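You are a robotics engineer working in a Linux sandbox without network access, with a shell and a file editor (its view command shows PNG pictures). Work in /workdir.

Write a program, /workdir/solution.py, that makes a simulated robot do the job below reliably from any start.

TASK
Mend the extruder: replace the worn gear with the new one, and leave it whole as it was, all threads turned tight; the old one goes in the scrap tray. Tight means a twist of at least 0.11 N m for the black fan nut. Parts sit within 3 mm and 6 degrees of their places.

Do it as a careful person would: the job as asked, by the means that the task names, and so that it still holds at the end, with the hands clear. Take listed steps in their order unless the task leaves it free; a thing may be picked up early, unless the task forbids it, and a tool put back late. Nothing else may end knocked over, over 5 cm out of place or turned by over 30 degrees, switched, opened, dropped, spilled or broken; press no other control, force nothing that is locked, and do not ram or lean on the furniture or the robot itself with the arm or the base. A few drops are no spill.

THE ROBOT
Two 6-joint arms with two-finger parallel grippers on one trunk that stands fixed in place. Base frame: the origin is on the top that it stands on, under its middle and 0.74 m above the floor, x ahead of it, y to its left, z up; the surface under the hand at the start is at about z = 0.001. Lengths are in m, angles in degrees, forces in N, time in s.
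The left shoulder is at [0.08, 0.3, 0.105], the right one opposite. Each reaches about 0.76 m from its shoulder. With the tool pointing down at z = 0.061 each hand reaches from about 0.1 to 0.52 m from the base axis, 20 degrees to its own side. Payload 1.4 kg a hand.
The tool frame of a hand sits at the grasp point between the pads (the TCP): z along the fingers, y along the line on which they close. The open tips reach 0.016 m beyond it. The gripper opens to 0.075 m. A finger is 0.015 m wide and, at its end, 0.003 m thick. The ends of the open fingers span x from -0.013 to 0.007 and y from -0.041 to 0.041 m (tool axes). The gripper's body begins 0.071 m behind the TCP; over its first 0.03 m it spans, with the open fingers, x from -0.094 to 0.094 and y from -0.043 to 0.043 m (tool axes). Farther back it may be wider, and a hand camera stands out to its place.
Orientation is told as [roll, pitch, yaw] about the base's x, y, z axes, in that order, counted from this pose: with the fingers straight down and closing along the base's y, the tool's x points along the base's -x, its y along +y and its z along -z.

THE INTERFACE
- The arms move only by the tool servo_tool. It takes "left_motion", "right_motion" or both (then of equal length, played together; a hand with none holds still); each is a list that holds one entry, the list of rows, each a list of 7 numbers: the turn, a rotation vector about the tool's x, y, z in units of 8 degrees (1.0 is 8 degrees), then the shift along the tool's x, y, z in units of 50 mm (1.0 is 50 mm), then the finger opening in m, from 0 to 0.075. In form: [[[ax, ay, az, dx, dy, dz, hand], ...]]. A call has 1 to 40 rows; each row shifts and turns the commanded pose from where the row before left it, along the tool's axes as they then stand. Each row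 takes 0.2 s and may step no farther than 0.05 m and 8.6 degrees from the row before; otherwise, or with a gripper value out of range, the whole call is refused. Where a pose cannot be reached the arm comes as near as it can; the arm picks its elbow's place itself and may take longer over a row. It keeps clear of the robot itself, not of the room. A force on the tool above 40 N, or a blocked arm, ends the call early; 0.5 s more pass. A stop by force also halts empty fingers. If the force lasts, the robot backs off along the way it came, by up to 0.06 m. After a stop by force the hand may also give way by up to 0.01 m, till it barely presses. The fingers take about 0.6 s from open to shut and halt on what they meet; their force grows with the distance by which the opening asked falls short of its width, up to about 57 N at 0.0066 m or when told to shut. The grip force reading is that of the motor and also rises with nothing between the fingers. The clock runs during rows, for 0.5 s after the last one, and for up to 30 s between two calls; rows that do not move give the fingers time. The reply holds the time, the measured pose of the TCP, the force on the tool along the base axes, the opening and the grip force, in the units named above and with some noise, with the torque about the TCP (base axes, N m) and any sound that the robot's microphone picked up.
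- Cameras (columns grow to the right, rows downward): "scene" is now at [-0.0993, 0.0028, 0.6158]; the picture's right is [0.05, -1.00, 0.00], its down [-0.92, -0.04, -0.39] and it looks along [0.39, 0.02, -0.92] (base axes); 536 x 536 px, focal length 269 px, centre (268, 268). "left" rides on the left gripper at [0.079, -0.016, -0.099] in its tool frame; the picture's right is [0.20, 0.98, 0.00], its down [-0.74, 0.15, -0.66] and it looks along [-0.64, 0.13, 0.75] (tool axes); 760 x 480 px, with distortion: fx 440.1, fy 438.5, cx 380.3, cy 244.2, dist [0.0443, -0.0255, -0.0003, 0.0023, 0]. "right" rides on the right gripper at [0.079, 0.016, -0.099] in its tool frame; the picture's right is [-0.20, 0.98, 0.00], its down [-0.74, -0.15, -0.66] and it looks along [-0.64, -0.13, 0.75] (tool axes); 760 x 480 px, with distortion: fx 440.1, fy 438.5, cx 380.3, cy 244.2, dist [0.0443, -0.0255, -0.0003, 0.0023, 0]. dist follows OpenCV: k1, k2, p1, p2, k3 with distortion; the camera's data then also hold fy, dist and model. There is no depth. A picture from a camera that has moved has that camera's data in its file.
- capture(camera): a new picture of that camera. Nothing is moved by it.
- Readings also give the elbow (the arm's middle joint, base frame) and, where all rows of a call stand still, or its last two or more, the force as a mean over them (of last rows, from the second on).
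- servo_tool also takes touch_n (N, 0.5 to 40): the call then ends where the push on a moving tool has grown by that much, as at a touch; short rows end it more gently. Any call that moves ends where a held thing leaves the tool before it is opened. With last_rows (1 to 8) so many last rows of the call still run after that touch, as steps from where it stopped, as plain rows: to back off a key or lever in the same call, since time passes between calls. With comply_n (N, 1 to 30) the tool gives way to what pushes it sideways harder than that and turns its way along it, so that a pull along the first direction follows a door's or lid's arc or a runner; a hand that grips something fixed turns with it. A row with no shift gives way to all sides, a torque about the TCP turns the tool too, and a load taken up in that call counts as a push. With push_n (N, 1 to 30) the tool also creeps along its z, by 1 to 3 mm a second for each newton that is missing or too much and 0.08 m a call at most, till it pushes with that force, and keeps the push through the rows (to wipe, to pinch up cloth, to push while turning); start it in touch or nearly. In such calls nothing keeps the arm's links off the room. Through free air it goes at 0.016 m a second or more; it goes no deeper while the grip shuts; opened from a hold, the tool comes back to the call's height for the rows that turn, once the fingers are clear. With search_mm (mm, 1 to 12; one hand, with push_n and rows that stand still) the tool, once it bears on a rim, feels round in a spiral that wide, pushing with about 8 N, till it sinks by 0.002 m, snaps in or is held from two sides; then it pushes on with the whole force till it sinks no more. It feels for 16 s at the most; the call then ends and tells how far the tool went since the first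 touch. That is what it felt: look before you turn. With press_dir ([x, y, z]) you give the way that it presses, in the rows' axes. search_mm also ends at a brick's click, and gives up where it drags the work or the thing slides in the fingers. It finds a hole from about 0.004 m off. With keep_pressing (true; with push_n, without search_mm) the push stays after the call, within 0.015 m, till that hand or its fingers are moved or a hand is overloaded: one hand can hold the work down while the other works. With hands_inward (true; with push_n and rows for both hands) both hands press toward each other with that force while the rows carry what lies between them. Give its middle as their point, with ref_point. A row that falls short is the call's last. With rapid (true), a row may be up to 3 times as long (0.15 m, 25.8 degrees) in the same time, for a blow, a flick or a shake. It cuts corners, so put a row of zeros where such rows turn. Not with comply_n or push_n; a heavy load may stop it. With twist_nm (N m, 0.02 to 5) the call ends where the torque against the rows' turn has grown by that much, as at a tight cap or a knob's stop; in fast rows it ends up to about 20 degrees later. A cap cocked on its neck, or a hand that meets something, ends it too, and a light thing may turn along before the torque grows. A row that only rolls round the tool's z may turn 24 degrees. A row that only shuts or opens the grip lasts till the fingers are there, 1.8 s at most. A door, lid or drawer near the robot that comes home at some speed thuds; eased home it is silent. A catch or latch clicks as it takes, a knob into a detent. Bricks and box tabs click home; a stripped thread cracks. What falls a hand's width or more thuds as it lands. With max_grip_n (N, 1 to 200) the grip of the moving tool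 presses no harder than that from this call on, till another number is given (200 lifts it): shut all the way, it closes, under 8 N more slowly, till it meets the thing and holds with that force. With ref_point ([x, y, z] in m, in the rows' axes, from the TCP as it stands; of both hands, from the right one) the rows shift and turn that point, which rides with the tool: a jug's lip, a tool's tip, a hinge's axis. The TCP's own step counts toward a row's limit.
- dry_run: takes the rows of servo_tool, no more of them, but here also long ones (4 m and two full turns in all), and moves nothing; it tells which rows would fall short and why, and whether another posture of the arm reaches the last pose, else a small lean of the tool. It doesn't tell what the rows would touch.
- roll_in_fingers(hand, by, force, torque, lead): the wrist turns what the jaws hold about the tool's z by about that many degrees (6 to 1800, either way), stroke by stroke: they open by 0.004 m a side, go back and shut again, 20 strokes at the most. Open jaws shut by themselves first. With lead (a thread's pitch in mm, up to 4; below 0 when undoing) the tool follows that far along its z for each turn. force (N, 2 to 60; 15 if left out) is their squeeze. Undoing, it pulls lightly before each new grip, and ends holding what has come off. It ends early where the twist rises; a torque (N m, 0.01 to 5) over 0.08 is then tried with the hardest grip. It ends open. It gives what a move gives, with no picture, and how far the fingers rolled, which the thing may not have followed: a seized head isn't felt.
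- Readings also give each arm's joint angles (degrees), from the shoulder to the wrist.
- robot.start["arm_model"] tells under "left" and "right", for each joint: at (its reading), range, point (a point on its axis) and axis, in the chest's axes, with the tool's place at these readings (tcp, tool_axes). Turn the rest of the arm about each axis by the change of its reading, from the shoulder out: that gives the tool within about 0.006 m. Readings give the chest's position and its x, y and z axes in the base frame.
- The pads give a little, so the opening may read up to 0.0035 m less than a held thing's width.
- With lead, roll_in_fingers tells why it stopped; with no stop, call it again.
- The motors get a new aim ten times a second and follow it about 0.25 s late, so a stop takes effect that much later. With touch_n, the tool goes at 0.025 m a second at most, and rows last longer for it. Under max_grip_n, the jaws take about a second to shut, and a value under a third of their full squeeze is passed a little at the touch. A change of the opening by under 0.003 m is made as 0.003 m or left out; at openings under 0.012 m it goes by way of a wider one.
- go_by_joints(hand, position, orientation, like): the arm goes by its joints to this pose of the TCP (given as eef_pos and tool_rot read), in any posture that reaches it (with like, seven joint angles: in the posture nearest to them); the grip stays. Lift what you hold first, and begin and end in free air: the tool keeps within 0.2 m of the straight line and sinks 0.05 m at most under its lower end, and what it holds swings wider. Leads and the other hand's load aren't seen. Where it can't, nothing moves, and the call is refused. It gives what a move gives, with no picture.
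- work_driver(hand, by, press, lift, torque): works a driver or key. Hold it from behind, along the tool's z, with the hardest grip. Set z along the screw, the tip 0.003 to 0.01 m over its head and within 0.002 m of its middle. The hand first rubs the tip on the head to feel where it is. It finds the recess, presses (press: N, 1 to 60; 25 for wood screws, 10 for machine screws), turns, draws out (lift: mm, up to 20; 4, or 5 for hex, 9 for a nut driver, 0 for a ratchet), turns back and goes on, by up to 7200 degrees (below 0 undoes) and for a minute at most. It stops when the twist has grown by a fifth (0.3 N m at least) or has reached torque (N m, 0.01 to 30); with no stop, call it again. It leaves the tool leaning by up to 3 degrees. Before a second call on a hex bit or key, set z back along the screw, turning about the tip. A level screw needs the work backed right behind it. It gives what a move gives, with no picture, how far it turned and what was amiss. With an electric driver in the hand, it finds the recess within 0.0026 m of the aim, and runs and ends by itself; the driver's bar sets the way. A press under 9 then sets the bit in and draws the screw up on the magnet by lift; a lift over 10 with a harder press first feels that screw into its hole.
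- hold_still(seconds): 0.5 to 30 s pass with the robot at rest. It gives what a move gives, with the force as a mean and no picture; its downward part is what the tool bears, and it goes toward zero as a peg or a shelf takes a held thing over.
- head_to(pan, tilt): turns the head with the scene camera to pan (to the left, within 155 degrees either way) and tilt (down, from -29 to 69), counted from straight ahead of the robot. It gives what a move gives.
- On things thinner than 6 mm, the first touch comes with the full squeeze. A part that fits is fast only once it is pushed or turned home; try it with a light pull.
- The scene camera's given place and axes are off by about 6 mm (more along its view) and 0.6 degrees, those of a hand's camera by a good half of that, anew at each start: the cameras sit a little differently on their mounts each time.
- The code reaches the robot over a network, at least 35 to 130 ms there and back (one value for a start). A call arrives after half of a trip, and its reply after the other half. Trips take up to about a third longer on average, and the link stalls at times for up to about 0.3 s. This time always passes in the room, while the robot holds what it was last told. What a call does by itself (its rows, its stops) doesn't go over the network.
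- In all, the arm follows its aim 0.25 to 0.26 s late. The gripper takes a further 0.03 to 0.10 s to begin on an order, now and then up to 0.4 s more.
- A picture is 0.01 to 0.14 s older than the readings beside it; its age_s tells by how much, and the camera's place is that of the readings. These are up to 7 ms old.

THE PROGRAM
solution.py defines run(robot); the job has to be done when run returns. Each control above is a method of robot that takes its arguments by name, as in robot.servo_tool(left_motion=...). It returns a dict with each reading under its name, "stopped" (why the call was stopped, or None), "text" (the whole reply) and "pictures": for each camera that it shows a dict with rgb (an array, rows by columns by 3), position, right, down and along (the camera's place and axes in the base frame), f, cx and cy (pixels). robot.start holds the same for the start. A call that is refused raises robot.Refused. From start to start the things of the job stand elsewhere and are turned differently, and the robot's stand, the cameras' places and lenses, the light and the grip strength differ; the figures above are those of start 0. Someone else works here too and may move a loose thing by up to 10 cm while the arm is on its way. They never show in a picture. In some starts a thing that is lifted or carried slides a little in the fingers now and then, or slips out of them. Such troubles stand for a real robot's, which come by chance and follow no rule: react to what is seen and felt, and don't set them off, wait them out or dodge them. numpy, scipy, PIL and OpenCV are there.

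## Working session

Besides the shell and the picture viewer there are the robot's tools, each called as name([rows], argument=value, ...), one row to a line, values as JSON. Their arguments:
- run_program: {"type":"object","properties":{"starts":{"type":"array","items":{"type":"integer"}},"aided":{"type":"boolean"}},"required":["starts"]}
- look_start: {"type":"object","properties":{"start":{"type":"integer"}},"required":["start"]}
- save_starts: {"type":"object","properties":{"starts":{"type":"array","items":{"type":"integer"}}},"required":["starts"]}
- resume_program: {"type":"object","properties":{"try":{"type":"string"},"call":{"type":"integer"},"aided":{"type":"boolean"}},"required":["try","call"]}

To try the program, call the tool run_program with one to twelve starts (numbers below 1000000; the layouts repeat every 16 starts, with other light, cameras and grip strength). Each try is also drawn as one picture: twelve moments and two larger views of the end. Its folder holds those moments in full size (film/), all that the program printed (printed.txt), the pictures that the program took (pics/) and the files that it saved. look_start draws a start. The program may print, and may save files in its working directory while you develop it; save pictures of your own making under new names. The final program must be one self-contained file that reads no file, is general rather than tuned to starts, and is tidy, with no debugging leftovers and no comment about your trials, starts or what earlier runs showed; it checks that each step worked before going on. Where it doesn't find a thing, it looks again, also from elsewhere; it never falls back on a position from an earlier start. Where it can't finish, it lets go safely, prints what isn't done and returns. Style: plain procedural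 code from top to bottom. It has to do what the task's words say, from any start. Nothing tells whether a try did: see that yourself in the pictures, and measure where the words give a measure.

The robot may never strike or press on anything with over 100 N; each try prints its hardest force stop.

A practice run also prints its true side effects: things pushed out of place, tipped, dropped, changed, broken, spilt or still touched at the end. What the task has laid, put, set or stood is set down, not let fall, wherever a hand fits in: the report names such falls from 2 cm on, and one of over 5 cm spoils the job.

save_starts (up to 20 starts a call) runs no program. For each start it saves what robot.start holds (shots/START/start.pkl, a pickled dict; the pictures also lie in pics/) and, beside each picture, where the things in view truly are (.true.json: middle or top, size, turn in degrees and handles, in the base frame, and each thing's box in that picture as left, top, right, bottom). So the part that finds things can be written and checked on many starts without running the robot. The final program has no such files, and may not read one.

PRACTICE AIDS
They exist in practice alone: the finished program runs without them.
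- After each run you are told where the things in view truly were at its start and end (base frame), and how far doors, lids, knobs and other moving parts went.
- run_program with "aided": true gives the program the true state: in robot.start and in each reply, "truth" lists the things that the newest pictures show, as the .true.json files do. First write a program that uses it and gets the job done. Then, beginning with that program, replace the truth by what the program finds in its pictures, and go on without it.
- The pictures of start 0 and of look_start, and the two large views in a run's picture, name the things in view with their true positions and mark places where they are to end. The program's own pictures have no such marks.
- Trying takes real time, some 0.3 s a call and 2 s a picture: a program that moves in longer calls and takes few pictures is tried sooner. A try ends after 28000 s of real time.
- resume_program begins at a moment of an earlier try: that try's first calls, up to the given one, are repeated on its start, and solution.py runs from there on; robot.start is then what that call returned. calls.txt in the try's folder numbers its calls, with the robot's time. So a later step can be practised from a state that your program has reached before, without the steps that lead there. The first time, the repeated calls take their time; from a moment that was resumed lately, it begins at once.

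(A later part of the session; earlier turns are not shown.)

```bash
cd /workdir; sed -n 1,520p solution.py
```

```text
"""Mend the extruder: strip it, scrap the worn gear, fit the new one and build it up again.

The nearer arm does the work, a part at a time; the other one fetches what has strayed out of its reach.
An arm first measures its own errors against the extruder, and looks again before every grasp and after
every release. Lengths are in metres, and poses are 4 x 4 matrices. A "read" pose is what the motors
report, every other pose is a true one.
"""
from itertools import islice
from types import SimpleNamespace

import cv2
import numpy as np
from scipy import fft
from scipy.optimize import least_squares
from scipy.spatial.transform import Rotation

MM = 0.001
DEG = np.pi / 180
UP = np.array([0.0, 0.0, 1.0])
OPEN = 0.075

# The extruder in its own frame, whose origin lies under the motor shaft at table level.
STUDS = np.array([[0.016, -0.016], [-0.016, 0.016]])
STUD_TOP = 0.125
SHAFT_TOP = 0.082
BOARD = (0.040, 0.060, 0.0108)
MOTOR = (0.028, 0.028)
PITCH = 0.7 * MM
COLLAR = (5.1 * MM, 3 * MM)
HOVER = 0.132

# The table with or without a mat on it, and the scrap tray's half length, half width and rim.
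FLOOR = 0.001
TRAY = (0.054, 0.042, 0.023)
TRAY_FLOOR = 0.006

# The hand keeps this far from the robot's mast and arm bases, and goes no farther behind the extruder.
MAST, ARM_BASE, LEAFLET = 0.05, 0.072, 0.21

# The grip in N, the twist to tighten to in N m (well over the 0.11 asked for), and angles in degrees.
GRIP = 30
TIGHT = 0.19
STROKE = 120
LEANS = (0, 6, 12, 18)
TURNS = (0, 25, -25, 50, -50, 75, -75, 100, -100)

# The hand in the tool frame: fingertips, wrist, camera, and a shut finger's outer front edge and inner back edge.
TIP = 0.017
WRIST, CAMERA = (-0.043, 0, -0.167), (0.079, 0, -0.099)
FINGER_FRONT = np.array([[5.6, 2.8, 15.2], [5.6, 7.5, -11], [5.7, 25.2, -53]]) * MM
FINGER_BACK = np.array([[-6.1, 0, 15.2], [-10.1, 0, 11], [-20, 0, -1], [-55.3, 2.7, -39]]) * MM

# Colour steps across an edge (inside minus outside); ANY takes every kind of step.
ANY, LIGHT, YELLOW, WOOD, RED, BLUE, STEEL = np.array(
    [[0, 0, 0], [0.4, 0.4, 0.4], [0.5, 0.5, -1], [0.8, 0.2, -0.7], [1, -0.6, -0.4], [-1, -0.2, 1.2], [-0.5, 0, 1]])

job = SimpleNamespace()


class Mishap(Exception):
    """A step went wrong, but may be tried again."""


class Trouble(Exception):
    """The job cannot be finished."""


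# ---------------------------------------------------------------- poses

def pose(p=(0, 0, 0), rotvec=(0, 0, 0)):
    T = np.eye(4)
    T[:3, :3] = cv2.Rodrigues(np.array(rotvec, float))[0]
    T[:3, 3] = p
    return T


def inv(T):
    return np.linalg.inv(T)


def apply(T, points):
    return np.asarray(points) @ T[:3, :3].T + T[:3, 3]


def turn_of(T):
    return Rotation.from_matrix(T[:3, :3]).as_rotvec()


def shifted(T, d):
    return pose(d) @ T


def turned(T, rotvec, about):
    return pose(about, rotvec) @ pose(-np.asarray(about)) @ T


def between(A, B, s):
    T = pose(rotvec=turn_of(B @ inv(A)) * s) @ A
    T[:3, 3] = A[:3, 3] + s * (B[:3, 3] - A[:3, 3])
    return T


def over(P, size, points):
    """Which points lie over a rectangle at pose P, whose half sides begin size."""
    return (np.abs(apply(inv(P), points)[..., :2]) < size[:2]).all(-1)


def upright(p, yaw):
    return pose(p, UP * yaw * DEG)


def yaw_of(T):
    return np.arctan2(T[1, 0] - T[0, 1], T[0, 0] + T[1, 1]) / DEG


def tilt_of(T):
    return np.arccos(np.clip(T[2, 2], -1, 1)) / DEG


def wrapped(angle, period=360):
    return (angle + period / 2) % period - period / 2


def hand_pose(tip, yaw, lean=0.0):
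    """Fingertips at tip, the camera looking along yaw, the fingers leaning forward from plumb."""
    return upright(tip, yaw) @ pose(rotvec=(0, np.pi - lean * DEG, 0)) @ pose((0, 0, -TIP))


def tip_of(T):
    return apply(T, (0, 0, TIP))


def facing(T):
    """The yaw of a hand's pose."""
    return np.arctan2(-T[0, 1], T[1, 1]) / DEG


# ---------------------------------------------------------------- arms

def make_arm(side):
    model = job.robot.start["arm_model"][side]
    used = [0, 1, 3, 4, 5, 6]
    chest = np.array(job.robot.start["chest position"])
    arm = SimpleNamespace(side=side, zero=np.array(model["at"])[used] * DEG, home=np.eye(4))
    arm.range = np.array(model["range"])[used] * DEG
    arm.points = np.array(model["point"])[used] + chest
    arm.axes = np.array(model["axis"])[used]
    arm.axes /= np.linalg.norm(arm.axes, axis=1, keepdims=True)
    arm.home[:3, :3] = Rotation.from_matrix(np.array(model["tool_axes"]).T).as_matrix()
    arm.home[:3, 3] = np.array(model["tcp"]) + chest
    arm.errors = np.zeros(16)
    arm.sightings = []
    arm.dead_ends = []
    arm.rest = None
    arm.opening = OPEN
    arm.held = None
    arm.hold_seen = False
    return arm


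def reading(arm, name):
    return np.array(job.reply[f"{arm.side}_{name}"])


def width(arm):
    return float(reading(arm, "grip_width"))


def read_pose(arm):
    rot = Rotation.from_euler("xyz", reading(arm, "tool_rot"), degrees=True).as_rotvec()
    return pose(reading(arm, "eef_pos"), rot) @ pose(rotvec=(0, np.pi, 0))


def forward(arm, q):
    """The tool's pose at joint angles q, and its Jacobian."""
    T = np.eye(4)
    axes, points = [], []
    for axis, point, angle in zip(arm.axes, arm.points, q - arm.zero):
        axes.append(T[:3, :3] @ axis)
        points.append(apply(T, point))
        step = pose(rotvec=axis * angle)
        step[:3, 3] = point - step[:3, :3] @ point
        T = T @ step
    T = T @ arm.home
    return T, np.c_[np.cross(axes, T[:3, 3] - points), axes].T


def bearing_of(arm, point):
    """The direction in which the arm reaches out to a point."""
    return np.arctan2(point[1] - arm.points[0, 1], point[0] - arm.points[0, 0]) / DEG


def joints(arm, target):
    """Joint angles for a pose as the motors read it; None where the arm is too short."""
    heading = bearing_of(arm, apply(target, WRIST))
    roll = wrapped(facing(target) - heading)
    q = np.array([heading * arm.axes[0, 2], 12, 86, 70, 90, roll * arm.axes[5, 2]]) * DEG
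    for _ in range(16):
        T, jacobian = forward(arm, q)
        miss = np.r_[target[:3, 3] - T[:3, 3], turn_of(target @ inv(T))]
        if np.abs(miss).max() < 1e-6:
            return q
        step = np.linalg.solve(jacobian.T @ jacobian + 1e-6 * np.eye(6), jacobian.T @ miss)
        q = q + step * min(1, 0.4 / np.abs(step).max())
    return None


def joint_errors(q, errors):
    sag = errors[6:9] * (np.sin(np.cumsum(q[1:4])) - (0.2, 1, 0))
    return errors[:6] + np.r_[0, sag, 0, 0]


def modelled(arm, q, errors):
    """Where the tool truly is, given joint offsets, sag and the offsets of base and tool."""
    T = pose(errors[9:12]) @ forward(arm, q + joint_errors(q, errors))[0] @ pose(errors[12:15])
    return turned(T, UP * errors[15], T[:3, 3])


def true_of(arm, read):
    for inward in (0, 0.1):
        near = shifted(read, (arm.points[1] - read[:3, 3]) * inward)
        q = joints(arm, near)
        if q is not None:
            break
    else:
        return read
    T = read @ inv(near) @ modelled(arm, q, arm.errors)
    if arm.rest is not None:
        place, fix = arm.rest
        T = between(T, fix @ T, np.exp(-np.sum((T[:3, 3] - place) ** 2) / 0.08 ** 2))
    return T


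def read_of(arm, target):
    read = target
    for _ in range(4):
        read = read @ inv(true_of(arm, read)) @ target
    return read


def where(arm):
    return true_of(arm, read_pose(arm))


def leeway(arm, q):
    """Degrees left to the nearest joint limit; negative beyond it."""
    return min((q - arm.range[:, 0]).min(), (arm.range[:, 1] - q).min(), q[2] - 25 * DEG) / DEG


def slack(arm, target):
    q = joints(arm, shifted(target, -arm.errors[9:12]))
    return -90.0 if q is None else leeway(arm, q - joint_errors(q, arm.errors))


def learn(arm, read, true):
    """Refit the arm's errors to all sightings; what is left of the newest holds near it."""
    arm.sightings.append((joints(arm, read), true))
    spread = np.r_[[2 * DEG] * 6, [1 * DEG] * 3, 8 * MM, 8 * MM, 4 * MM, [1.5 * MM] * 3, 1 * DEG]

    def misses(x):
        out = [x]
        for q, seen in arm.sightings[:5] + arm.sightings[5:][-10:]:
            T = modelled(arm, q, x * spread)
            out += [(tip_of(T) - tip_of(seen)) / (0.4 * MM), turn_of(T @ inv(seen)) / (0.2 * DEG)]
        return np.concatenate(out)

    arm.errors = least_squares(misses, arm.errors / spread, max_nfev=4).x * spread
    arm.rest = true[:3, 3], true @ inv(modelled(arm, arm.sightings[-1][0], arm.errors))


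# ---------------------------------------------------------------- pictures

def prepare(picture):
    view = SimpleNamespace(rgb=picture["rgb"], pose=np.eye(4))
    axes = np.column_stack([picture["right"], picture["down"], picture["along"]])
    view.pose[:3, :3] = Rotation.from_matrix(axes).as_matrix()
    view.pose[:3, 3] = picture["position"]
    view.focal = np.array([picture["f"], picture.get("fy", picture["f"])])
    view.centre = np.array([picture["cx"], picture["cy"]]) - 0.5
    view.dist = np.array(picture.get("dist", np.zeros(5)), float)
    view.smooth = cv2.GaussianBlur(view.rgb.astype(np.float32), (0, 0), 0.8)
    view.slopes = [cv2.Sobel(view.smooth, -1, 1 - k, k, ksize=1) / 2 for k in (0, 1)]
    view.free = np.zeros(view.rgb.shape[:2], np.uint8)
    view.free[6:-4, 4:-4] = 1
    return view


def capture(camera):
    return prepare(job.robot.capture(camera=camera)["pictures"][camera])


def pixels(view, points):
    points = apply(inv(view.pose), points)
    depth = np.maximum(points[..., 2], 0.01)
    x, y = np.clip(points[..., 0] / depth, -1.5, 1.5), np.clip(points[..., 1] / depth, -1.5, 1.5)
    k1, k2, p1, p2, k3 = view.dist
    r2 = x * x + y * y
    gain = 1 + r2 * (k1 + r2 * (k2 + r2 * k3))
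    bent = [x * gain + 2 * p1 * x * y + p2 * (r2 + 2 * x * x),
            y * gain + 2 * p2 * x * y + p1 * (r2 + 2 * y * y)]
    return np.stack(bent, -1) * view.focal + view.centre


def mask_out(view, points, margin=3):
    hull = cv2.convexHull(pixels(view, points).round().astype(np.int32))
    cv2.fillConvexPoly(view.free, hull, 0)
    cv2.polylines(view.free, [hull], True, 0, 2 * margin + 1)


def unmasked(view, uv):
    height, width = view.free.shape
    at = np.clip(uv.round(), 0, (width - 1, height - 1)).astype(int)
    return view.free[at[..., 1], at[..., 0]] > 0


def colours(view, points):
    return cv2.remap(view.smooth, pixels(view, points).astype(np.float32), None, cv2.INTER_LINEAR)


def look(arm):
    """A picture of the hand's camera, with its true pose and the fingers masked out."""
    view = capture(arm.side)
    view.read = view.pose @ inv(arm.told_mount)
    view.tool = true_of(arm, view.read)
    view.pose = view.tool @ arm.mount
    front = np.r_[FINGER_FRONT, FINGER_FRONT * (1, 0, 1)]
    for piece in (np.r_[front[[0, 1, 3, 4]], FINGER_BACK[:3]], np.r_[front[[1, 2, 4, 5]], FINGER_BACK[2:]]):
        for sign in (1, -1):
            mask_out(view, apply(view.tool, (piece + (0, width(arm) / 2, 0)) * (1, sign, 1)))
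    view.free[380:] = 0
    return view


def from_above(view, centre, reach, step):
    """The picture as seen from straight above the level of centre; x runs down the rows."""
    span = np.arange(-reach, reach, step)
    places = np.stack(np.meshgrid(span, span, [0.0], indexing="ij"), -1)[:, :, 0] + centre
    return cv2.GaussianBlur(colours(view, places), (0, 0), 0.8), unmasked(view, pixels(view, places)), places


# ---------------------------------------------------------------- edge models
# An edge model has a row for each point: place, direction (the inside lies to its left, seen from
# above) and colour step. A solid is (x, y, foot, top, radius) or (x, y, foot, top, half x, half y).

def line(a, b, n, colour=ANY):
    a, b = np.array(a, float), np.array(b, float)
    share = (np.arange(n) + 0.5) / n
    return np.c_[a + np.outer(share, b - a), np.tile(np.r_[(b - a) / np.linalg.norm(b - a), colour], (n, 1))]


def arc(centre, radius, n, colour=ANY, start=0, end=360):
    t = (start + (end - start) * (np.arange(n) + 0.5) / n) * DEG
    out = np.c_[np.cos(t), np.sin(t), 0 * t]
    return np.c_[centre + radius * out, np.sign(end - start) * np.cross(UP, out), np.tile(colour, (n, 1))]


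def box(hx, hy, z, n, colour=ANY, inset=1.5 * MM):
    corners = np.array([[-hx, -hy, z], [hx, -hy, z], [hx, hy, z], [-hx, hy, z]])
    sides = []
    for a, b in zip(corners, np.roll(corners, -1, 0)):
        cut = inset * (b - a) / np.linalg.norm(b - a)
        sides.append(line(a + cut, b - cut, n, colour))
    return np.vstack(sides)


def flanks(centre, radius, foot, top, eye, n, colour=ANY):
    """The two outlines of an upright cylinder as seen from eye."""
    to = eye[:2] - centre
    way, half = np.arctan2(to[1], to[0]), np.arccos(min(radius / np.linalg.norm(to), 1))
    right, left = (centre + radius * np.array([np.cos(t), np.sin(t)]) for t in (way + half, way - half))
    return np.r_[line([*right, foot], [*right, top], n, colour), line([*left, top], [*left, foot], n, colour)]


def cylinder(radius, foot, top, eye, n, colour):
    """The outline of a cylinder about the z axis as seen from eye: lower end, flanks and upper end."""
    way = np.arctan2(eye[1], eye[0]) / DEG
    lower = (way - 80, way + 80) if eye[2] > foot else (way + 260, way + 100)
    upper = (way + 100, way + 260) if eye[2] > top else (way + 80, way - 80)
    length = (top - foot) / radius * np.linalg.norm(eye[:2]) / np.linalg.norm(eye)
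    return [arc(UP * foot, radius, n, colour, *lower), flanks(np.zeros(2), radius, foot, top, eye, int(n * length / 3) + 1, colour),
            arc(UP * top, radius, n, colour, *upper)]


def dome(centre, radius, eye, n):
    """The upper outline of a ball as seen from eye."""
    to = eye - centre
    T = upright(centre, np.arctan2(to[1], to[0]) / DEG) @ pose(rotvec=(0, np.arccos(to[2] / np.linalg.norm(to)), 0))
    return moved(T, arc((0, 0, 0), radius, n, ANY, 130, 230))


def moved(T, edges):
    return np.c_[apply(T, edges[:, :3]), edges[:, 3:6] @ T[:3, :3].T, edges[:, 6:]]


def hidden(points, eye, solids, skin=0.3 * MM):
    """Which points the solids hide from eye."""
    ray = eye - points + 1e-9
    out = np.zeros(len(points), bool)
    for x, y, foot, top, *size in solids:
        rel = points - (x, y, (foot + top) / 2)
        half = np.array([size[0], size[-1], (top - foot) / 2]) - skin
        ends = np.sort([(-half - rel) / ray, (half - rel) / ray], axis=0)
        enter, leave = ends[0].max(1), ends[1].min(1)
        if len(size) == 1:
            a, b = (ray[:, :2] ** 2).sum(1), (rel[:, :2] * ray[:, :2]).sum(1)
            root = np.sqrt(np.maximum(b * b - a * ((rel[:, :2] ** 2).sum(1) - half[0] ** 2), 0))
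            enter, leave = np.maximum(enter, (-b - root) / a), np.minimum(leave, (-b + root) / a)
        out |= leave > np.maximum(enter, 0)
    return out


def outline(view, edges):
    """The pixels of an edge model, and their inward normals."""
    uv = pixels(view, edges[:, :3])
    along = pixels(view, edges[:, :3] + 0.1 * MM * edges[:, 3:6]) - uv
    along /= np.linalg.norm(along, axis=1, keepdims=True) + 1e-12
    return uv, np.c_[along[:, 1], -along[:, 0]]


def contrast(view, uv, normals, steps):
    """How strongly each edge point's colour step shows at its row of trial pixels."""
    grid = uv.astype(np.float32)
    rise = sum(cv2.remap(view.slopes[k], grid, None, cv2.INTER_LINEAR) * normals[:, None, k:k + 1] for k in (0, 1))
    strength = np.where(steps.any(1)[:, None], (rise * steps[:, None]).sum(2), 0.6 * np.linalg.norm(rise, axis=2))
    return np.maximum(strength, 0) * unmasked(view, uv)


def nearest_edges(view, uv, normals, steps, reach):
    """The distance along its normal from each point to the best edge near it, and that edge's strength."""
    s = np.arange(-reach - 0.5, reach + 0.6, 0.5)
    r = contrast(view, uv[:, None] + s[:, None] * normals[:, None], normals, steps)
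    peak = (r[:, 1:-1] >= r[:, :-2]) & (r[:, 1:-1] > r[:, 2:]) & (r[:, :-2] * r[:, 2:] > 0)
    merit = peak * np.sqrt(r[:, 1:-1]) * np.exp(-(s[1:-1] / reach) ** 2)
    i, k = np.arange(len(r)), merit.argmax(1) + 1
    a, b, c = r[i, k - 1], r[i, k], r[i, k + 1]
    return s[k] + 0.25 * (a - c) / np.minimum(a - 2 * b + c, -1e-6), b * (merit.max(1) > 0)


def fit(view, edges, pivot, spread, sweep=0, reaches=(5, 4, 3, 2, 2)):
    """Move an edge model onto the picture's edges; returns that move and the share of edges found.

    spread is the doubt in the model's six freedoms (mm and degrees, along and about the axes of
    pivot), and sweep the pixels by which it may be off as a whole.
    """
    spread = np.array(spread) * np.repeat([MM, DEG], 3)

    def move(x):
        return pivot @ pose(x[:3] * spread[:3], x[3:] * spread[3:]) @ inv(pivot)

    def slopes(x, uv):
        return np.stack([pixels(view, apply(move(x + 0.01 * e), edges[:, :3])) - uv for e in np.eye(6)], 2) / 0.01

    x = np.zeros(6)
    if len(edges) < 6:
        return np.eye(4), 0.0
    if sweep:
        uv, normals = outline(view, edges)
        span = np.arange(-sweep, sweep + 0.1, 1.5)
        offsets = np.stack(np.meshgrid(span, span), -1).reshape(-1, 2)
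        few = slice(None, None, len(edges) // 200 + 1)
        merit = np.sqrt(contrast(view, uv[few, None] + offsets, normals[few], edges[few, 6:])).sum(0)
        J = slopes(x, uv).mean(0)
        x = J.T @ np.linalg.solve(J @ J.T + 0.1 * np.eye(2), offsets[merit.argmax()])
    for reach in reaches:
        uv, normals = outline(view, moved(move(x), edges))
        off, strength = nearest_edges(view, uv, normals, edges[:, 6:], reach)
        J = np.einsum("nk,nkj->nj", normals, slopes(x, uv))
        dx = np.zeros(6)
        for _ in range(4):
            weight = np.clip(strength / 4, 0, 1) / (1 + ((off - J @ dx) / (reach / 4)) ** 2) / (reach / 3) ** 2
            dx = np.linalg.solve(J.T @ (J * weight[:, None]) + np.eye(6), J.T @ (weight * off) - x)
        x = x + dx
    found = (np.abs(off - J @ dx) < 0.8) & (strength > 1.2)
    return move(x), found.sum() / max(unmasked(view, uv).sum(), 0.4 * len(edges))


def along_sight(view, P, point, expected, doubt):
    """Slide P along the line of sight through its point, nearer to where that point is expected.

    A picture tells a thing's direction well and its distance badly. doubt is how far, in mm, the
    expected place may be off level and in height, and how far the measured distance may be off.
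    """
    seen = apply(P, point)
    ray = (seen - view.pose[:3, 3]) / np.linalg.norm(seen - view.pose[:3, 3])
    weights = 1 / np.array([doubt[0], doubt[0], doubt[1]]) ** 2
    return shifted(P, ray * (weights * ray @ (expected - seen)) / (weights * ray @ ray + 1 / doubt[2] ** 2))


def matches(view, poses, model, centre, reach, step, count=1, apart=3 * MM):
    """The best of some poses about centre, each shifted level by up to reach; model gives the edges at a pose."""
    picture, valid, places = from_above(view, centre, reach, step)
    rise, eye = np.gradient(picture, axis=0) + 1j * np.gradient(picture, axis=1), view.pose[:3, 3]

    def flat(points):
        return (eye + (points - eye) * (centre[2] - eye[2]) / (points[:, 2:] - eye[2]) - centre) @ (1, 1j, 0) / step

    size = fft.next_fast_len(len(picture) + int(min(1.5 * np.abs(flat(model(poses[0])[:, :3])).max(), 250)))
    spectra, scores = {}, []
    for P in poses:
        edges, total = model(P), 0
        at = flat(edges[:, :3])
        normals = 1j * np.exp(1j * np.angle(flat(edges[:, :3] + 0.1 * MM * edges[:, 3:6]) - at))
        for colour in set(map(tuple, edges[:, 6:])):
            order, chosen = 1 if any(colour) else 2, (edges[:, 6:] == colour).all(1)
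            if colour not in spectra:
                field = rise @ colour if any(colour) else (rise * rise).mean(2)
                field = valid * field / (np.abs(field) + 1.5 ** order)
                spectra[colour] = fft.fft2(field.astype(np.complex64), (size, size))
            stamp = np.zeros((size, size), np.complex64)
            np.add.at(stamp, tuple(np.round([at[chosen].real, at[chosen].imag]).astype(int) % size), normals[chosen] ** order)
            total = total + spectra[colour] * np.conj(fft.fft2(stamp))
        scores.append(fft.ifft2(total).real[:len(picture), :len(picture)] / len(edges))
    score, which = np.max(scores, 0), np.argmax(scores, 0)
    best = []
    for _ in range(count):
        row, column = np.unravel_index(score.argmax(), score.shape)
        best.append(shifted(poses[which[row, column]], places[row, column] - centre))
        cv2.circle(score, (int(column), int(row)), int(apart / step), -1, -1)
    return best
```

```bash
cd /workdir; sed -n 520,1020p solution.py
```

```text
def flat_matches(view, edges, centre, yaws, *extent):
    """The best upright poses on the level of centre for a flat edge model."""
    poses = [upright(centre, yaw) for yaw in yaws]
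    return matches(view, poses, lambda P: moved(P, edges), centre + UP * edges[0, 2], *extent)


# ---------------------------------------------------------------- the parts
# A part's own frame has its origin in the middle of its foot.

def holes(z, radius, colour, corners=((1, 1), (-1, -1), (1, -1), (-1, 1))):
    return np.vstack([arc((0.016 * x, 0.016 * y, z), radius, 8, -colour) for x, y in corners])


def guard_face(z):
    quarter = [arc(UP * z, r * MM, n, YELLOW, a, b) for r, n, a, b in
               ((3.8, 2, 65, 25), (5.95, 3, 22, 68), (10.25, 5, 78, 12), (12.45, 6, 10, 80), (16.7, 7, 82, 8))]
    for near, far in ((7 * MM, 9 * MM), (13.3 * MM, 15.5 * MM)):
        quarter += [line((near, -1.1 * MM, z), (far, -1.1 * MM, z), 2, YELLOW),
                    line((far, 1.1 * MM, z), (near, 1.1 * MM, z), 2, YELLOW)]
    quarters = [moved(upright((0, 0, 0), 90 * k), np.vstack(quarter)) for k in range(4)]
    return np.vstack(quarters + [holes(z, 2.3 * MM, YELLOW), box(0.0205, 0.0205, z, 10, YELLOW)])


def fan_face(z):
    return np.vstack([box(0.0205, 0.0205, z, 12), holes(z, 2.5 * MM, ANY), arc(UP * z, 17.4 * MM, 20),
                      arc(UP * z, 7.57 * MM, 32, LIGHT)])


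def fan_back(z):
    return np.vstack([box(0.0205, 0.0205, z, 12), holes(z, 2.5 * MM, ANY), arc(UP * z, 17.4 * MM, 28)])


def sink_face(z):
    fins = []
    for y in np.array([-19.95, -10.38, -6.92, -3.46, 0, 3.46, 6.92, 10.38, 19.95]) * MM:
        fins += [line((-0.018, y - 0.76 * MM, z), (0.018, y - 0.76 * MM, z), 5, LIGHT),
                 line((0.018, y + 0.76 * MM, z), (-0.018, y + 0.76 * MM, z), 5, LIGHT),
                 line((0.0205, y - 0.3 * MM, z), (0.0205, y + 0.3 * MM, z), 3, LIGHT),
                 line((-0.0205, y + 0.3 * MM, z), (-0.0205, y - 0.3 * MM, z), 3, LIGHT)]
    return np.vstack(fins)


def sink_back(z):
    return np.vstack([box(0.0206, 0.0206, z, 14), holes(z, 2.7 * MM, ANY)])


def cover_face(z):
    return np.vstack([box(0.021, 0.021, z, 14, RED), holes(z, 2.55 * MM, ANY), arc(UP * z, 3.17 * MM, 10)])


def bearing_face(z):
    return np.vstack([arc(UP * z, 7.96 * MM, 20), arc(UP * z, 6.55 * MM, 24, BLUE), arc(UP * z, 4.2 * MM, 16, -BLUE)])


def gear_face(z):
    return np.vstack([arc(UP * z, 8.65 * MM, 36), arc(UP * z, 2.8 * MM, 14, -LIGHT)])


def nut_face(z):
    return np.vstack([arc(UP * z, 8.3 * MM, 32), arc(UP * z, 2.2 * MM, 12, -LIGHT)])


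def nut_back(z):
    return np.vstack([arc(UP * (z - COLLAR[1]), 8.3 * MM, 32), arc(UP * z, 2.2 * MM, 12, -LIGHT)])


def make_part(name, face, half, height, seat, bite, back=None):
    """bite is how far under its top a part is held; one without a back of its own may lie either way up."""
    part = SimpleNamespace(name=name, half=half * MM, height=height * MM, bite=bite * MM, seat=pose(seat))
    part.kind = face.__name__.replace("_face", "")
    part.face, part.back, part.reversible = face(part.height), (back or face)(part.height), back is None
    part.middle, part.flip = UP * part.height / 2, pose(UP * part.height, (np.pi, 0, 0))
    part.round = part.half < 0.015
    part.period = 180 if part.kind == "sink" else 90
    part.opening = 2 * part.half + (0.014 if not part.round else 0.009 if part.kind == "nut" else 0.006)
    part.mouth, part.clear = (SHAFT_TOP, 0.102) if part.kind in ("gear", "bearing") else (STUD_TOP, HOVER)
    part.place, part.pose = "seat", job.extruder @ part.seat
    part.tight, part.sure, part.fell, part.seen = False, False, False, True
    return part


def make_parts():
    """The new gear, and then the extruder's parts from the bottom up."""
    parts = [make_part("new gear", gear_face, 8.65, 14, (0, 0, 0.055), 6),
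             make_part("worn gear", gear_face, 8.65, 14, (0, 0, 0.055), 4),
             make_part("bearing", bearing_face, 8, 8, (0, 0, 0.069), 5),
             make_part("cover", cover_face, 21, 8, (0, 0, 0.078), 6),
             make_part("heat sink", sink_face, 20.6, 11, (0, 0, 0.086), 8, sink_back),
             make_part("fan", fan_face, 20.5, 10, (0, 0, 0.097), 7, fan_back),
             make_part("fan guard", guard_face, 20.5, 6, (0, 0, 0.107), 3.5),
             make_part("far nut", nut_face, 8.35, 12, (*STUDS[0], 0.113), 8, nut_back),
             make_part("near nut", nut_face, 8.35, 12, (*STUDS[1], 0.113), 8, nut_back)]
    parts[0].seen, parts[0].place, parts[0].pose = False, "lost", job.extruder @ pose((-0.1, 0, FLOOR))
    return parts


def solid_of(part, at=(0, 0, 0)):
    return (at[0], at[1], at[2], at[2] + part.height, *[part.half] * (1 if part.round else 2))


def corners_of(part, P):
    ring = arc((0, 0, 0), part.half, 12) if part.round else box(part.half, part.half, 0, 4, inset=-0.3 * part.half)
    ring = np.clip(ring[:, :3], -part.half, part.half)
    return apply(P, np.r_[ring, ring + UP * part.height])


def level_of(part, P):
    return corners_of(part, P)[:, 2].min()


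def footing(part, P):
    """The point under a part's middle, at the level of its lowest corner."""
    return np.r_[apply(P, part.middle)[:2], level_of(part, P)]


def stood(part, P, point):
    """A pose turned like P, with its footing at point."""
    return shifted(P, point - footing(part, P))


def lean_of(P):
    """How far a part leans from the nearest way of lying flat: upright, on its side or upside down."""
    return wrapped(tilt_of(P), 90)


def flattened(P, about):
    axis = np.cross(P[:3, 2], UP)
    return turned(P, axis / (np.linalg.norm(axis) + 1e-12) * lean_of(P) * DEG, about)


def rests(part, point):
    """Sets of poses in which a fallen part may lie at a point: flat, on its side, or propped up by something."""
    tips = (0, 90, 35, 62) if part.round else (0, 90, 12, 24)
    for tip in sorted({*tips, *(() if part.reversible else 180 - np.array(tips))} - {145}):
        flat, pace = tip % 180 == 0, 15 if part.round else 7.5
        yaws = np.arange(0, 1 if part.round else part.period, pace) if flat else np.arange(0, 360, pace)
        spins = (0,) if flat else range(0, part.period, 90)
        yield [stood(part, upright(point, yaw) @ pose(rotvec=(0, tip * DEG, 0)) @ upright((0, 0, 0), spin), point)
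               for yaw in yaws for spin in spins]


def alike(part, P, before, edge_on=False):
    """Of the poses in which a part looks as it does at P, the one that is turned least from before."""
    if (part.reversible or edge_on) and P[:3, 2] @ (before[:3, 2] + 2 * UP * part.reversible) < 0:
        P = P @ part.flip
    spin = yaw_of(inv(P) @ before)
    return P @ upright((0, 0, 0), spin - (0 if part.round else wrapped(spin, part.period)))


def shown_end(part, P, view):
    """Which face of a part a camera sees: 1 for the top, -1 for the back, 0 for neither."""
    eye = apply(inv(P), view.pose[:3, 3]) - part.middle
    return np.sign(eye[2]) * (abs(eye[2]) - part.height / 2 > 0.2 * np.linalg.norm(eye))


def part_edges(part, P, view):
    """The edges that a part at pose P shows to a camera."""
    eye, end = apply(inv(P), view.pose[:3, 3]), shown_end(part, P, view)
    if part.round:
        foot, colour = COLLAR[1] * (part.kind == "nut"), -LIGHT if part.kind == "nut" and tilt_of(P) < 45 else ANY
        edges = cylinder(part.half, foot, part.height, eye, 16, colour)
    else:
        corners = np.array([[1, 1, 0], [1, -1, 0], [-1, -1, 0], [-1, 1, 0]]) * part.half
        sides = np.vstack([line(a, a + 2 * part.middle, 1 if end else 4) for a in corners])
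        edges = [box(part.half, part.half, 0, 12), sides, box(part.half, part.half, part.height, 12)]
        edges = [some[~hidden(some[:, :3], eye, [solid_of(part)])] for some in edges]
    if end > 0:
        edges[2] = part.face
    if end < 0:
        edges[0] = moved(part.flip, part.back)
    if part.kind == "sink" and end > 0:
        bores = holes(3 * MM, 2.7 * MM, ANY)
        edges.append(bores[bores[:, 0] * eye[0] > 0])
    if part.kind == "nut" and end <= 0:
        way = np.arctan2(eye[1], eye[0]) / DEG
        rims = [arc(UP * z, COLLAR[0], 10, ANY, way - 70, way + 70) for z in (0, COLLAR[1])]
        edges = np.vstack(edges + rims + [flanks(np.zeros(2), COLLAR[0], 0, COLLAR[1], eye, 1 if end else 3)])
        solids = [(0, 0, 0, COLLAR[1], COLLAR[0]), (0, 0, COLLAR[1], part.height, part.half)]
        edges = [edges[~hidden(edges[:, :3], eye, solids)]]
    return moved(P, np.vstack(edges))


def ring_colour(view, P, radius):
    ring = apply(P, arc((0, 0, 0), radius, 24)[:, :3])
    shown = colours(view, ring[None])[0][unmasked(view, pixels(view, ring))]
    return np.median(shown, axis=0) + 3 if len(shown) else np.ones(3)


def looks_like(part, P, view):
    """Whether a thing at P has the colours that tell a part from others of its shape."""
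    end = shown_end(part, P, view)
    face = P @ pose(part.middle * (1 + end)) if end else shifted(view.pose, apply(P, part.middle) - view.pose[:3, 3])
    red, green, blue = ring_colour(view, face, (4 if not end else 5.4 if part.round else 19) * MM)
    dark = red < min(1.8 * blue, 150) and blue < 1.6 * red
    labelled = ring_colour(view, face, 4 * MM)[1] > 1.5 * green
    shining = red > 220 and red > blue + 15
    brassy = green - 1.53 * blue
    if part.kind == "gear" and (brassy < 13 if part.name == "new gear" else brassy > 18):
        return False
    return {"bearing": blue > min(red, 225) if end else red < 1.5 * blue and green > 75,
            "gear": red > min(1.4 * blue, 150) and red > blue and green > 0.55 * red,
            "nut": dark, "fan": dark and labelled == (end > 0), "sink": red < 1.7 * blue,
            "cover": red > 1.6 * green or shining, "guard": green > 1.3 * blue and green > 0.6 * red or shining}[part.kind]


# ---------------------------------------------------------------- the extruder

def stacked(loose=None, rise=None):
    """The seated parts and their poses on the extruder; a loose one is left out, or put in above its seat."""
    stack = [(part, part.seat) for part in job.parts if part.place == "seat" and part is not loose]
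    return stack if rise is None else stack + [(loose, shifted(loose.seat, UP * rise))]


def extruder_solids(stack):
    solids = [(0, 0, 0.010, 0.024, 0.0255, 0.0255), (0, 0, 0.024, 0.055, 0.021, 0.021), (0, 0, 0.055, SHAFT_TOP, 0.0025),
              (0.0005, -0.0145, 0.055, 0.068, 0.005), (-0.0025, 0.0165, 0.055, 0.067, 0.0075, 0.004),
              (0, 0.025, 0.057, 0.065, 0.004, 0.005)]
    for stud in STUDS:
        solids += [(*stud, 0.055, 0.078, 0.0045), (*stud, 0.078, 0.122, 0.002)]
    return solids + [solid_of(part, P[:3, 3]) for part, P in stack]


def in_view(view, edges, stack):
    """The edges that the extruder does not hide."""
    home = inv(job.extruder)
    return edges[~hidden(apply(home, edges[:, :3]), apply(home, view.pose[:3, 3]), extruder_solids(stack))]


def board_edges():
    return box(*BOARD, 16, WOOD, 6 * MM)


def extruder_edges(view, stack):
    eye = apply(inv(job.extruder), view.pose[:3, 3])
    flange = box(0.0211, 0.0211, 0.055, 14, RED)
    flange[(np.cross(flange[:, 3:6], UP) * (eye - flange[:, :3])).sum(1) > 0, 2] = 0.053
    edges = [board_edges(), flange, box(0.0211, 0.0211, 0.0432, 10, ANY, 6 * MM)]
    edges += [arc((0, y, 0.0113), 4.25 * MM, 10, STEEL) for y in (0.048, -0.048)]
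    for stud in STUDS:
        edges += [arc((*stud, 0.078), 4.5 * MM, 14), flanks(stud, 1.8 * MM, 0.082, 0.111, eye, 8),
                  flanks(stud, 2.03 * MM, 0.115, 0.122, eye, 6), dome(np.r_[stud, 0.1226], 2 * MM, eye, 6)]
    edges = [moved(job.extruder, np.vstack(edges))]
    edges += [part_edges(part, job.extruder @ P, view) for part, P in stack if part.kind != "nut"]
    return in_view(view, np.vstack(edges), stack)


# ---------------------------------------------------------------- room to move

def hand_points(arm, opening):
    """Points on the hand, its camera and what it holds, in the tool frame."""
    fingers = [line(a, b, 3)[:, :3] for edge in (FINGER_FRONT, FINGER_BACK) for a, b in zip(edge, edge[1:])]
    fingers = np.vstack(fingers + [FINGER_FRONT, FINGER_BACK]) + (0, opening / 2, 0)
    body = [(x, y, z) for z, front in ((-0.071, 0.094), (-0.095, 0.112), (-0.125, 0.112))
            for x in np.linspace(-0.094, front, 8) for y in (-0.05, -0.017, 0.017, 0.05)]
    load = corners_of(arm.held, arm.hold) if arm.held else np.zeros((0, 3))
    return np.vstack([fingers, fingers * (1, -1, 1), body, load])


def wrist_points(arm, T):
    """Points on the wrist's motor, which stands out away from the shoulder, at a pose of the hand."""
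    across = apply(upright((0, 0, 0), bearing_of(arm, apply(T, WRIST))), (0, 1, 0))
    outward = np.cross(T[:3, 2], across)
    outward /= np.linalg.norm(outward)
    ring = apply(T, WRIST) + arc((0, 0, 0), 0.034, 8)[:, :2] @ [across, np.cross(outward, across)]
    return np.vstack([ring + outward * length for length in (0, 0.045, 0.09)])


def cloud(arm, T, points):
    return np.r_[apply(T, points), wrist_points(arm, T)]


def finger_level(T):
    """The height of the fingers' lowest corner."""
    return apply(T, np.r_[FINGER_FRONT + (0.9 * MM, 0, 0), FINGER_BACK] + UP * 1.7 * MM)[:, 2].min()


def grounded(T):
    """Whether the gripper's body comes too near the table."""
    return apply(T, [(-0.094, 0, -0.071), (0.094, 0, -0.071)])[:, 2].min() < FLOOR + 0.008


def obstacles(without):
    """What stands about, as upright boxes with rounded corners: pose, half x, half y, top, radius.

    A part that is to be picked up is left out, and so is what it lies on.
    """
    things = [(job.extruder, *BOARD, 0), (np.eye(4), 0, 0, 1, MAST)]
    if without is None or without.place != "astray":
        things.append((job.extruder, 0.02, 0.02, STUD_TOP, 0.006))
    else:
        things += [(job.extruder @ pose((x, y, 0)), *((*size, top, 0) if len(size) > 1 else (0, 0, top, *size)))
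                   for x, y, _, top, *size in extruder_solids(stacked())]
    things += [(pose((0.06, side * 0.3, 0)), 0, 0, 0.3, ARM_BASE) for side in (1, -1)]
    for k in range(4):
        long, short = TRAY[k % 2], TRAY[1 - k % 2]
        things.append((job.tray @ upright((0, 0, 0), 90 * k) @ pose((0, short, 0)), long, 0, TRAY[2], 0.003))
    for part in job.parts:
        if part.place == "table" and part is not without:
            P = upright(footing(part, part.pose), facing(part.pose))
            half_x, half_y, top = np.abs(corners_of(part, inv(P) @ part.pose)).max(0)
            things.append((P, *np.maximum((half_x, half_y), 0.008) - 0.008 * part.round, P[2, 3] + top, 0.008 * part.round))
    level = level_of(without, without.pose) if without is not None and without.place != "hand" else 0
    return [thing for thing in things if thing[3] > level + 0.004]


def gaps(points, without=None):
    """How far each point stays from the obstacles and from the leaflet, which leans back behind the work."""
    gap = LEAFLET + 0.25 * points[:, 2] - apply(inv(job.extruder), points)[:, 0]
    for P, half_x, half_y, top, radius in obstacles(without):
        outside = np.maximum(np.abs(apply(inv(P), points)[:, :2]) - (half_x, half_y), 0)
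        gap = np.minimum(gap, np.maximum(np.linalg.norm(outside, axis=1) - radius, points[:, 2] - top))
    return gap


def room(arm, T, rise, part, shut=False):
    """How well the hand fits at a pose, shut or open for a part, and up to rise above it; 1 is ample."""
    if grounded(T) or dead_end(arm, T) or wrist_points(arm, T)[:, 2].min() < 0.03:
        return 0
    points = cloud(arm, T, hand_points(arm, 0 if shut else part.opening))
    fits = gaps(np.r_[points, points + UP * rise], part).min() / 0.012
    return min(fits, reach_of(arm, T, rise)) if fits > 0 else 0


def dead_end(arm, T):
    """Whether the hand has failed before to get to a pose like this one, at any height."""
    return any(np.linalg.norm((T - failed)[:2, 3]) < 0.02 and np.linalg.norm(turn_of(T @ inv(failed))) < 15 * DEG
               for failed in arm.dead_ends)


def reach_of(arm, T, rise):
    return min(slack(arm, shifted(T, UP * z)) for z in (0, rise)) / 3


def first_good(options, merit, least=0.25):
    """The first option with a merit of 1, or else the best one that will do at all."""
    best, most = None, least
    for option in options:
        value = merit(option)
        if value >= 1:
            return option
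        if value > most:
            best, most = option, value
    return best


def eased(arm, T):
    """A pose, with the fingers leaning outward as far as the arm needs to reach it."""
    axis = apply(upright((0, 0, 0), bearing_of(arm, T[:3, 3])), (0, -1, 0))
    options = (turned(T, axis * lean * DEG, tip_of(T)) for lean in range(0, 61, 4))
    best = first_good(options, lambda option: slack(arm, option) / 4)
    return T if best is None else best


# ---------------------------------------------------------------- motion

def play(arm, path, **options):
    """Send the tool through read poses, as steps from the first one; returns why it was stopped."""
    rows = [np.r_[turn_of(step) / (8 * DEG), step[:3, 3] / 0.05, arm.opening].tolist() for step in inv(path[:-1]) @ path[1:]]
    for first in range(0, len(rows), 40):
        try:
            job.reply = job.robot.servo_tool(**{f"{arm.side}_motion": [rows[first:first + 40]]}, **options)
        except job.robot.Refused as refusal:
            raise Mishap(str(refusal)) from None
        if job.reply["stopped"]:
            break
    if arm.held and width(arm) < arm.span - 0.005:
        part, arm.held = arm.held, None
        part.place, part.pose, part.fell = "lost", where(arm) @ arm.hold, True
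        raise Mishap(f"the {part.name} slipped out of the fingers")
    return job.reply["stopped"]


def steps(A, B, pace):
    return max(np.linalg.norm(B[:3, 3] - A[:3, 3]) / pace, np.linalg.norm(turn_of(inv(A) @ B)) / (7.5 * DEG))


def leg(arm, A, B, straight):
    """Read poses from one true pose to another, straight or by joint angles, gentle at both ends."""
    marks = np.linspace(0, 1, int(steps(A, B, 0.03)) + 2 if straight else 2)
    knots = [joints(arm, read_of(arm, between(A, B, s))) for s in marks]
    if any(q is None for q in knots) or min(leeway(arm, q) for q in knots[1:]) < 0:
        return None

    def sample(shares):
        return [forward(arm, q)[0] for q in np.transpose([np.interp(shares, marks, q) for q in np.transpose(knots)])]

    rough = sample(np.linspace(0, 1, 9))
    count = 8 * max(steps(a, b, 0.03) for a, b in zip(rough, rough[1:]))
    return sample((1 - np.cos(np.linspace(0, np.pi, int(1.6 * count) + 2))) / 2)


def route(arm, A, B, level, via):
    """Up to a level, across (by way of other poses) and down."""
    a, b = (T if tip_of(T)[2] >= level else eased(arm, shifted(T, UP * (level - tip_of(T)[2]))) for T in (A, B))
    stops = [A, a, *via, b, B]
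    legs = [leg(arm, p, q, p is A and q is a or p is b and q is B) for p, q in zip(stops, stops[1:]) if p is not q]
    return None if None in legs else [legs[0][0]] + [T for part in legs for T in part[1:]]


def detours(arm, A, B):
    """Routes by way of random poses near both ends."""
    dice = np.random.default_rng(0)
    for _ in range(60):
        via = [hand_pose(tip_of(T) * (1, 1, 0) + dice.uniform((-0.08, -0.1, 0.08), (0.12, 0.1, 0.2)),
                         facing(T) + dice.uniform(-40, 40), dice.uniform(-10, 30)) for T in (A, B)]
        yield route(arm, A, B, dice.choice((0, 0.05, 0.08)), [eased(arm, T) for T in via])


def travel(arm, target):
    """Go through free air to a true pose, by the lowest route that keeps clear of everything."""
    here, points = where(arm), hand_points(arm, width(arm))

    def merit(path):
        if path is None:
            return 0
        clouds = np.array([cloud(arm, true_of(arm, T), points) for T in path])
        flat = clouds.reshape(-1, 3)
        gap = np.minimum(gaps(flat), flat[:, 2] - FLOOR).reshape(len(path), -1).min(1)
        wanted = [gap[end] - 0.002 + 0.3 * np.linalg.norm(clouds[:, 0] - clouds[end, 0], axis=1) for end in (0, -1)]
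        return 1 + (gap - np.minimum(np.min(wanted, 0), 0.015)).min() / 0.012

    routes = (route(arm, here, target, level, via) for via in ([], [overlook(arm, 0.17)]) for level in (0, 0.06, 0.15, 0.18))
    path = first_good(routes, merit) or first_good(detours(arm, here, target), merit)
    if path is None or play(arm, path) or not settle(arm, target, 0.004, 2):
        arm.dead_ends.append(target)
        raise Mishap("the hand did not get to where it should")


def arrives(arm, target):
    try:
        travel(arm, target)
    except Mishap:
        back_off(arm)
        return False
    return True


def overlook(arm, height, turn=0, lean=0, aside=(0, 0)):
    """A pose above the extruder, seen from the arm's side."""
    tip = apply(job.extruder, (*aside, height))
    return eased(arm, hand_pose(tip, bearing_of(arm, tip) + turn, lean))


def slide(arm, target, pace=0.006, **options):
    """Go straight to a true pose; returns why the tool was stopped."""
    here = where(arm)
    shares = np.linspace(0, 1, int(steps(here, target, pace)) + 2)
    return play(arm, [read_of(arm, between(here, target, s)) for s in shares], **options)


def settle(arm, target, within=0.6 * MM, tries=3):
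    """Correct the tool's place until the joints' friction leaves it on the target."""
    for attempt in range(tries + 1):
        here = where(arm)
        miss = np.linalg.norm(tip_of(target) - tip_of(here))
        if miss < within and np.linalg.norm(turn_of(target @ inv(here))) < max(0.6 * DEG, 10 * within):
            return True
        if attempt < tries:
            A, B = read_pose(arm), read_of(arm, between(here, target, 0.6 if attempt and miss < 2 * MM else 1))
            play(arm, [between(A, B, s) for s in np.linspace(0, 1, int(steps(A, B, 0.01)) + 2)] + [B, B])
    return False


def lower(arm, target):
    """Go down to a pose until something bears the tool, twice at one height; returns the height that is left."""
    left = np.inf
    for _ in range(8):
        stopped = slide(arm, target, 0.004, touch_n=4.5)
        before, left = left, where(arm)[2, 3] - target[2, 3]
        if not stopped or left < MM or before - left < 0.6 * MM:
            break
    return left


def grip(arm, opening, force=200):
    arm.opening = opening
    play(arm, [np.eye(4)] * 2, max_grip_n=force)


# ---------------------------------------------------------------- the lie of the land

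def spread_arms(arms):
    """Swing both hands up and outward, where they hide nothing and are in nobody's way."""
    for arm in arms:
        here = where(arm)
        out = turned(shifted(here, UP * 0.05), UP * np.sign(arm.points[0, 1]) * 50 * DEG, arm.points[0])
        if play(arm, leg(arm, here, eased(arm, out), False)):
            raise Trouble("an arm was stopped while it swung aside")
        arm.aside = where(arm)


def find_extruder(view):
    """The pose of the wooden board that carries a yellow fan guard."""
    for P in flat_matches(view, board_edges(), np.array([0.3, 0, 0]), np.arange(-45, 46, 5), 0.36, 2 * MM, 8, 0.036):
        guard = from_above(view, apply(P, UP * 0.113), 0.016, 2 * MM)[0].mean((0, 1))
        move, share = fit(view, moved(P, board_edges()), P, (4, 4, 0, 0, 0, 4), 0, (3, 2, 2))
        if share > 0.35 and guard[1] > 1.2 * guard[2] and guard[1] > 0.7 * guard[0]:
            return move @ P
    return None
```

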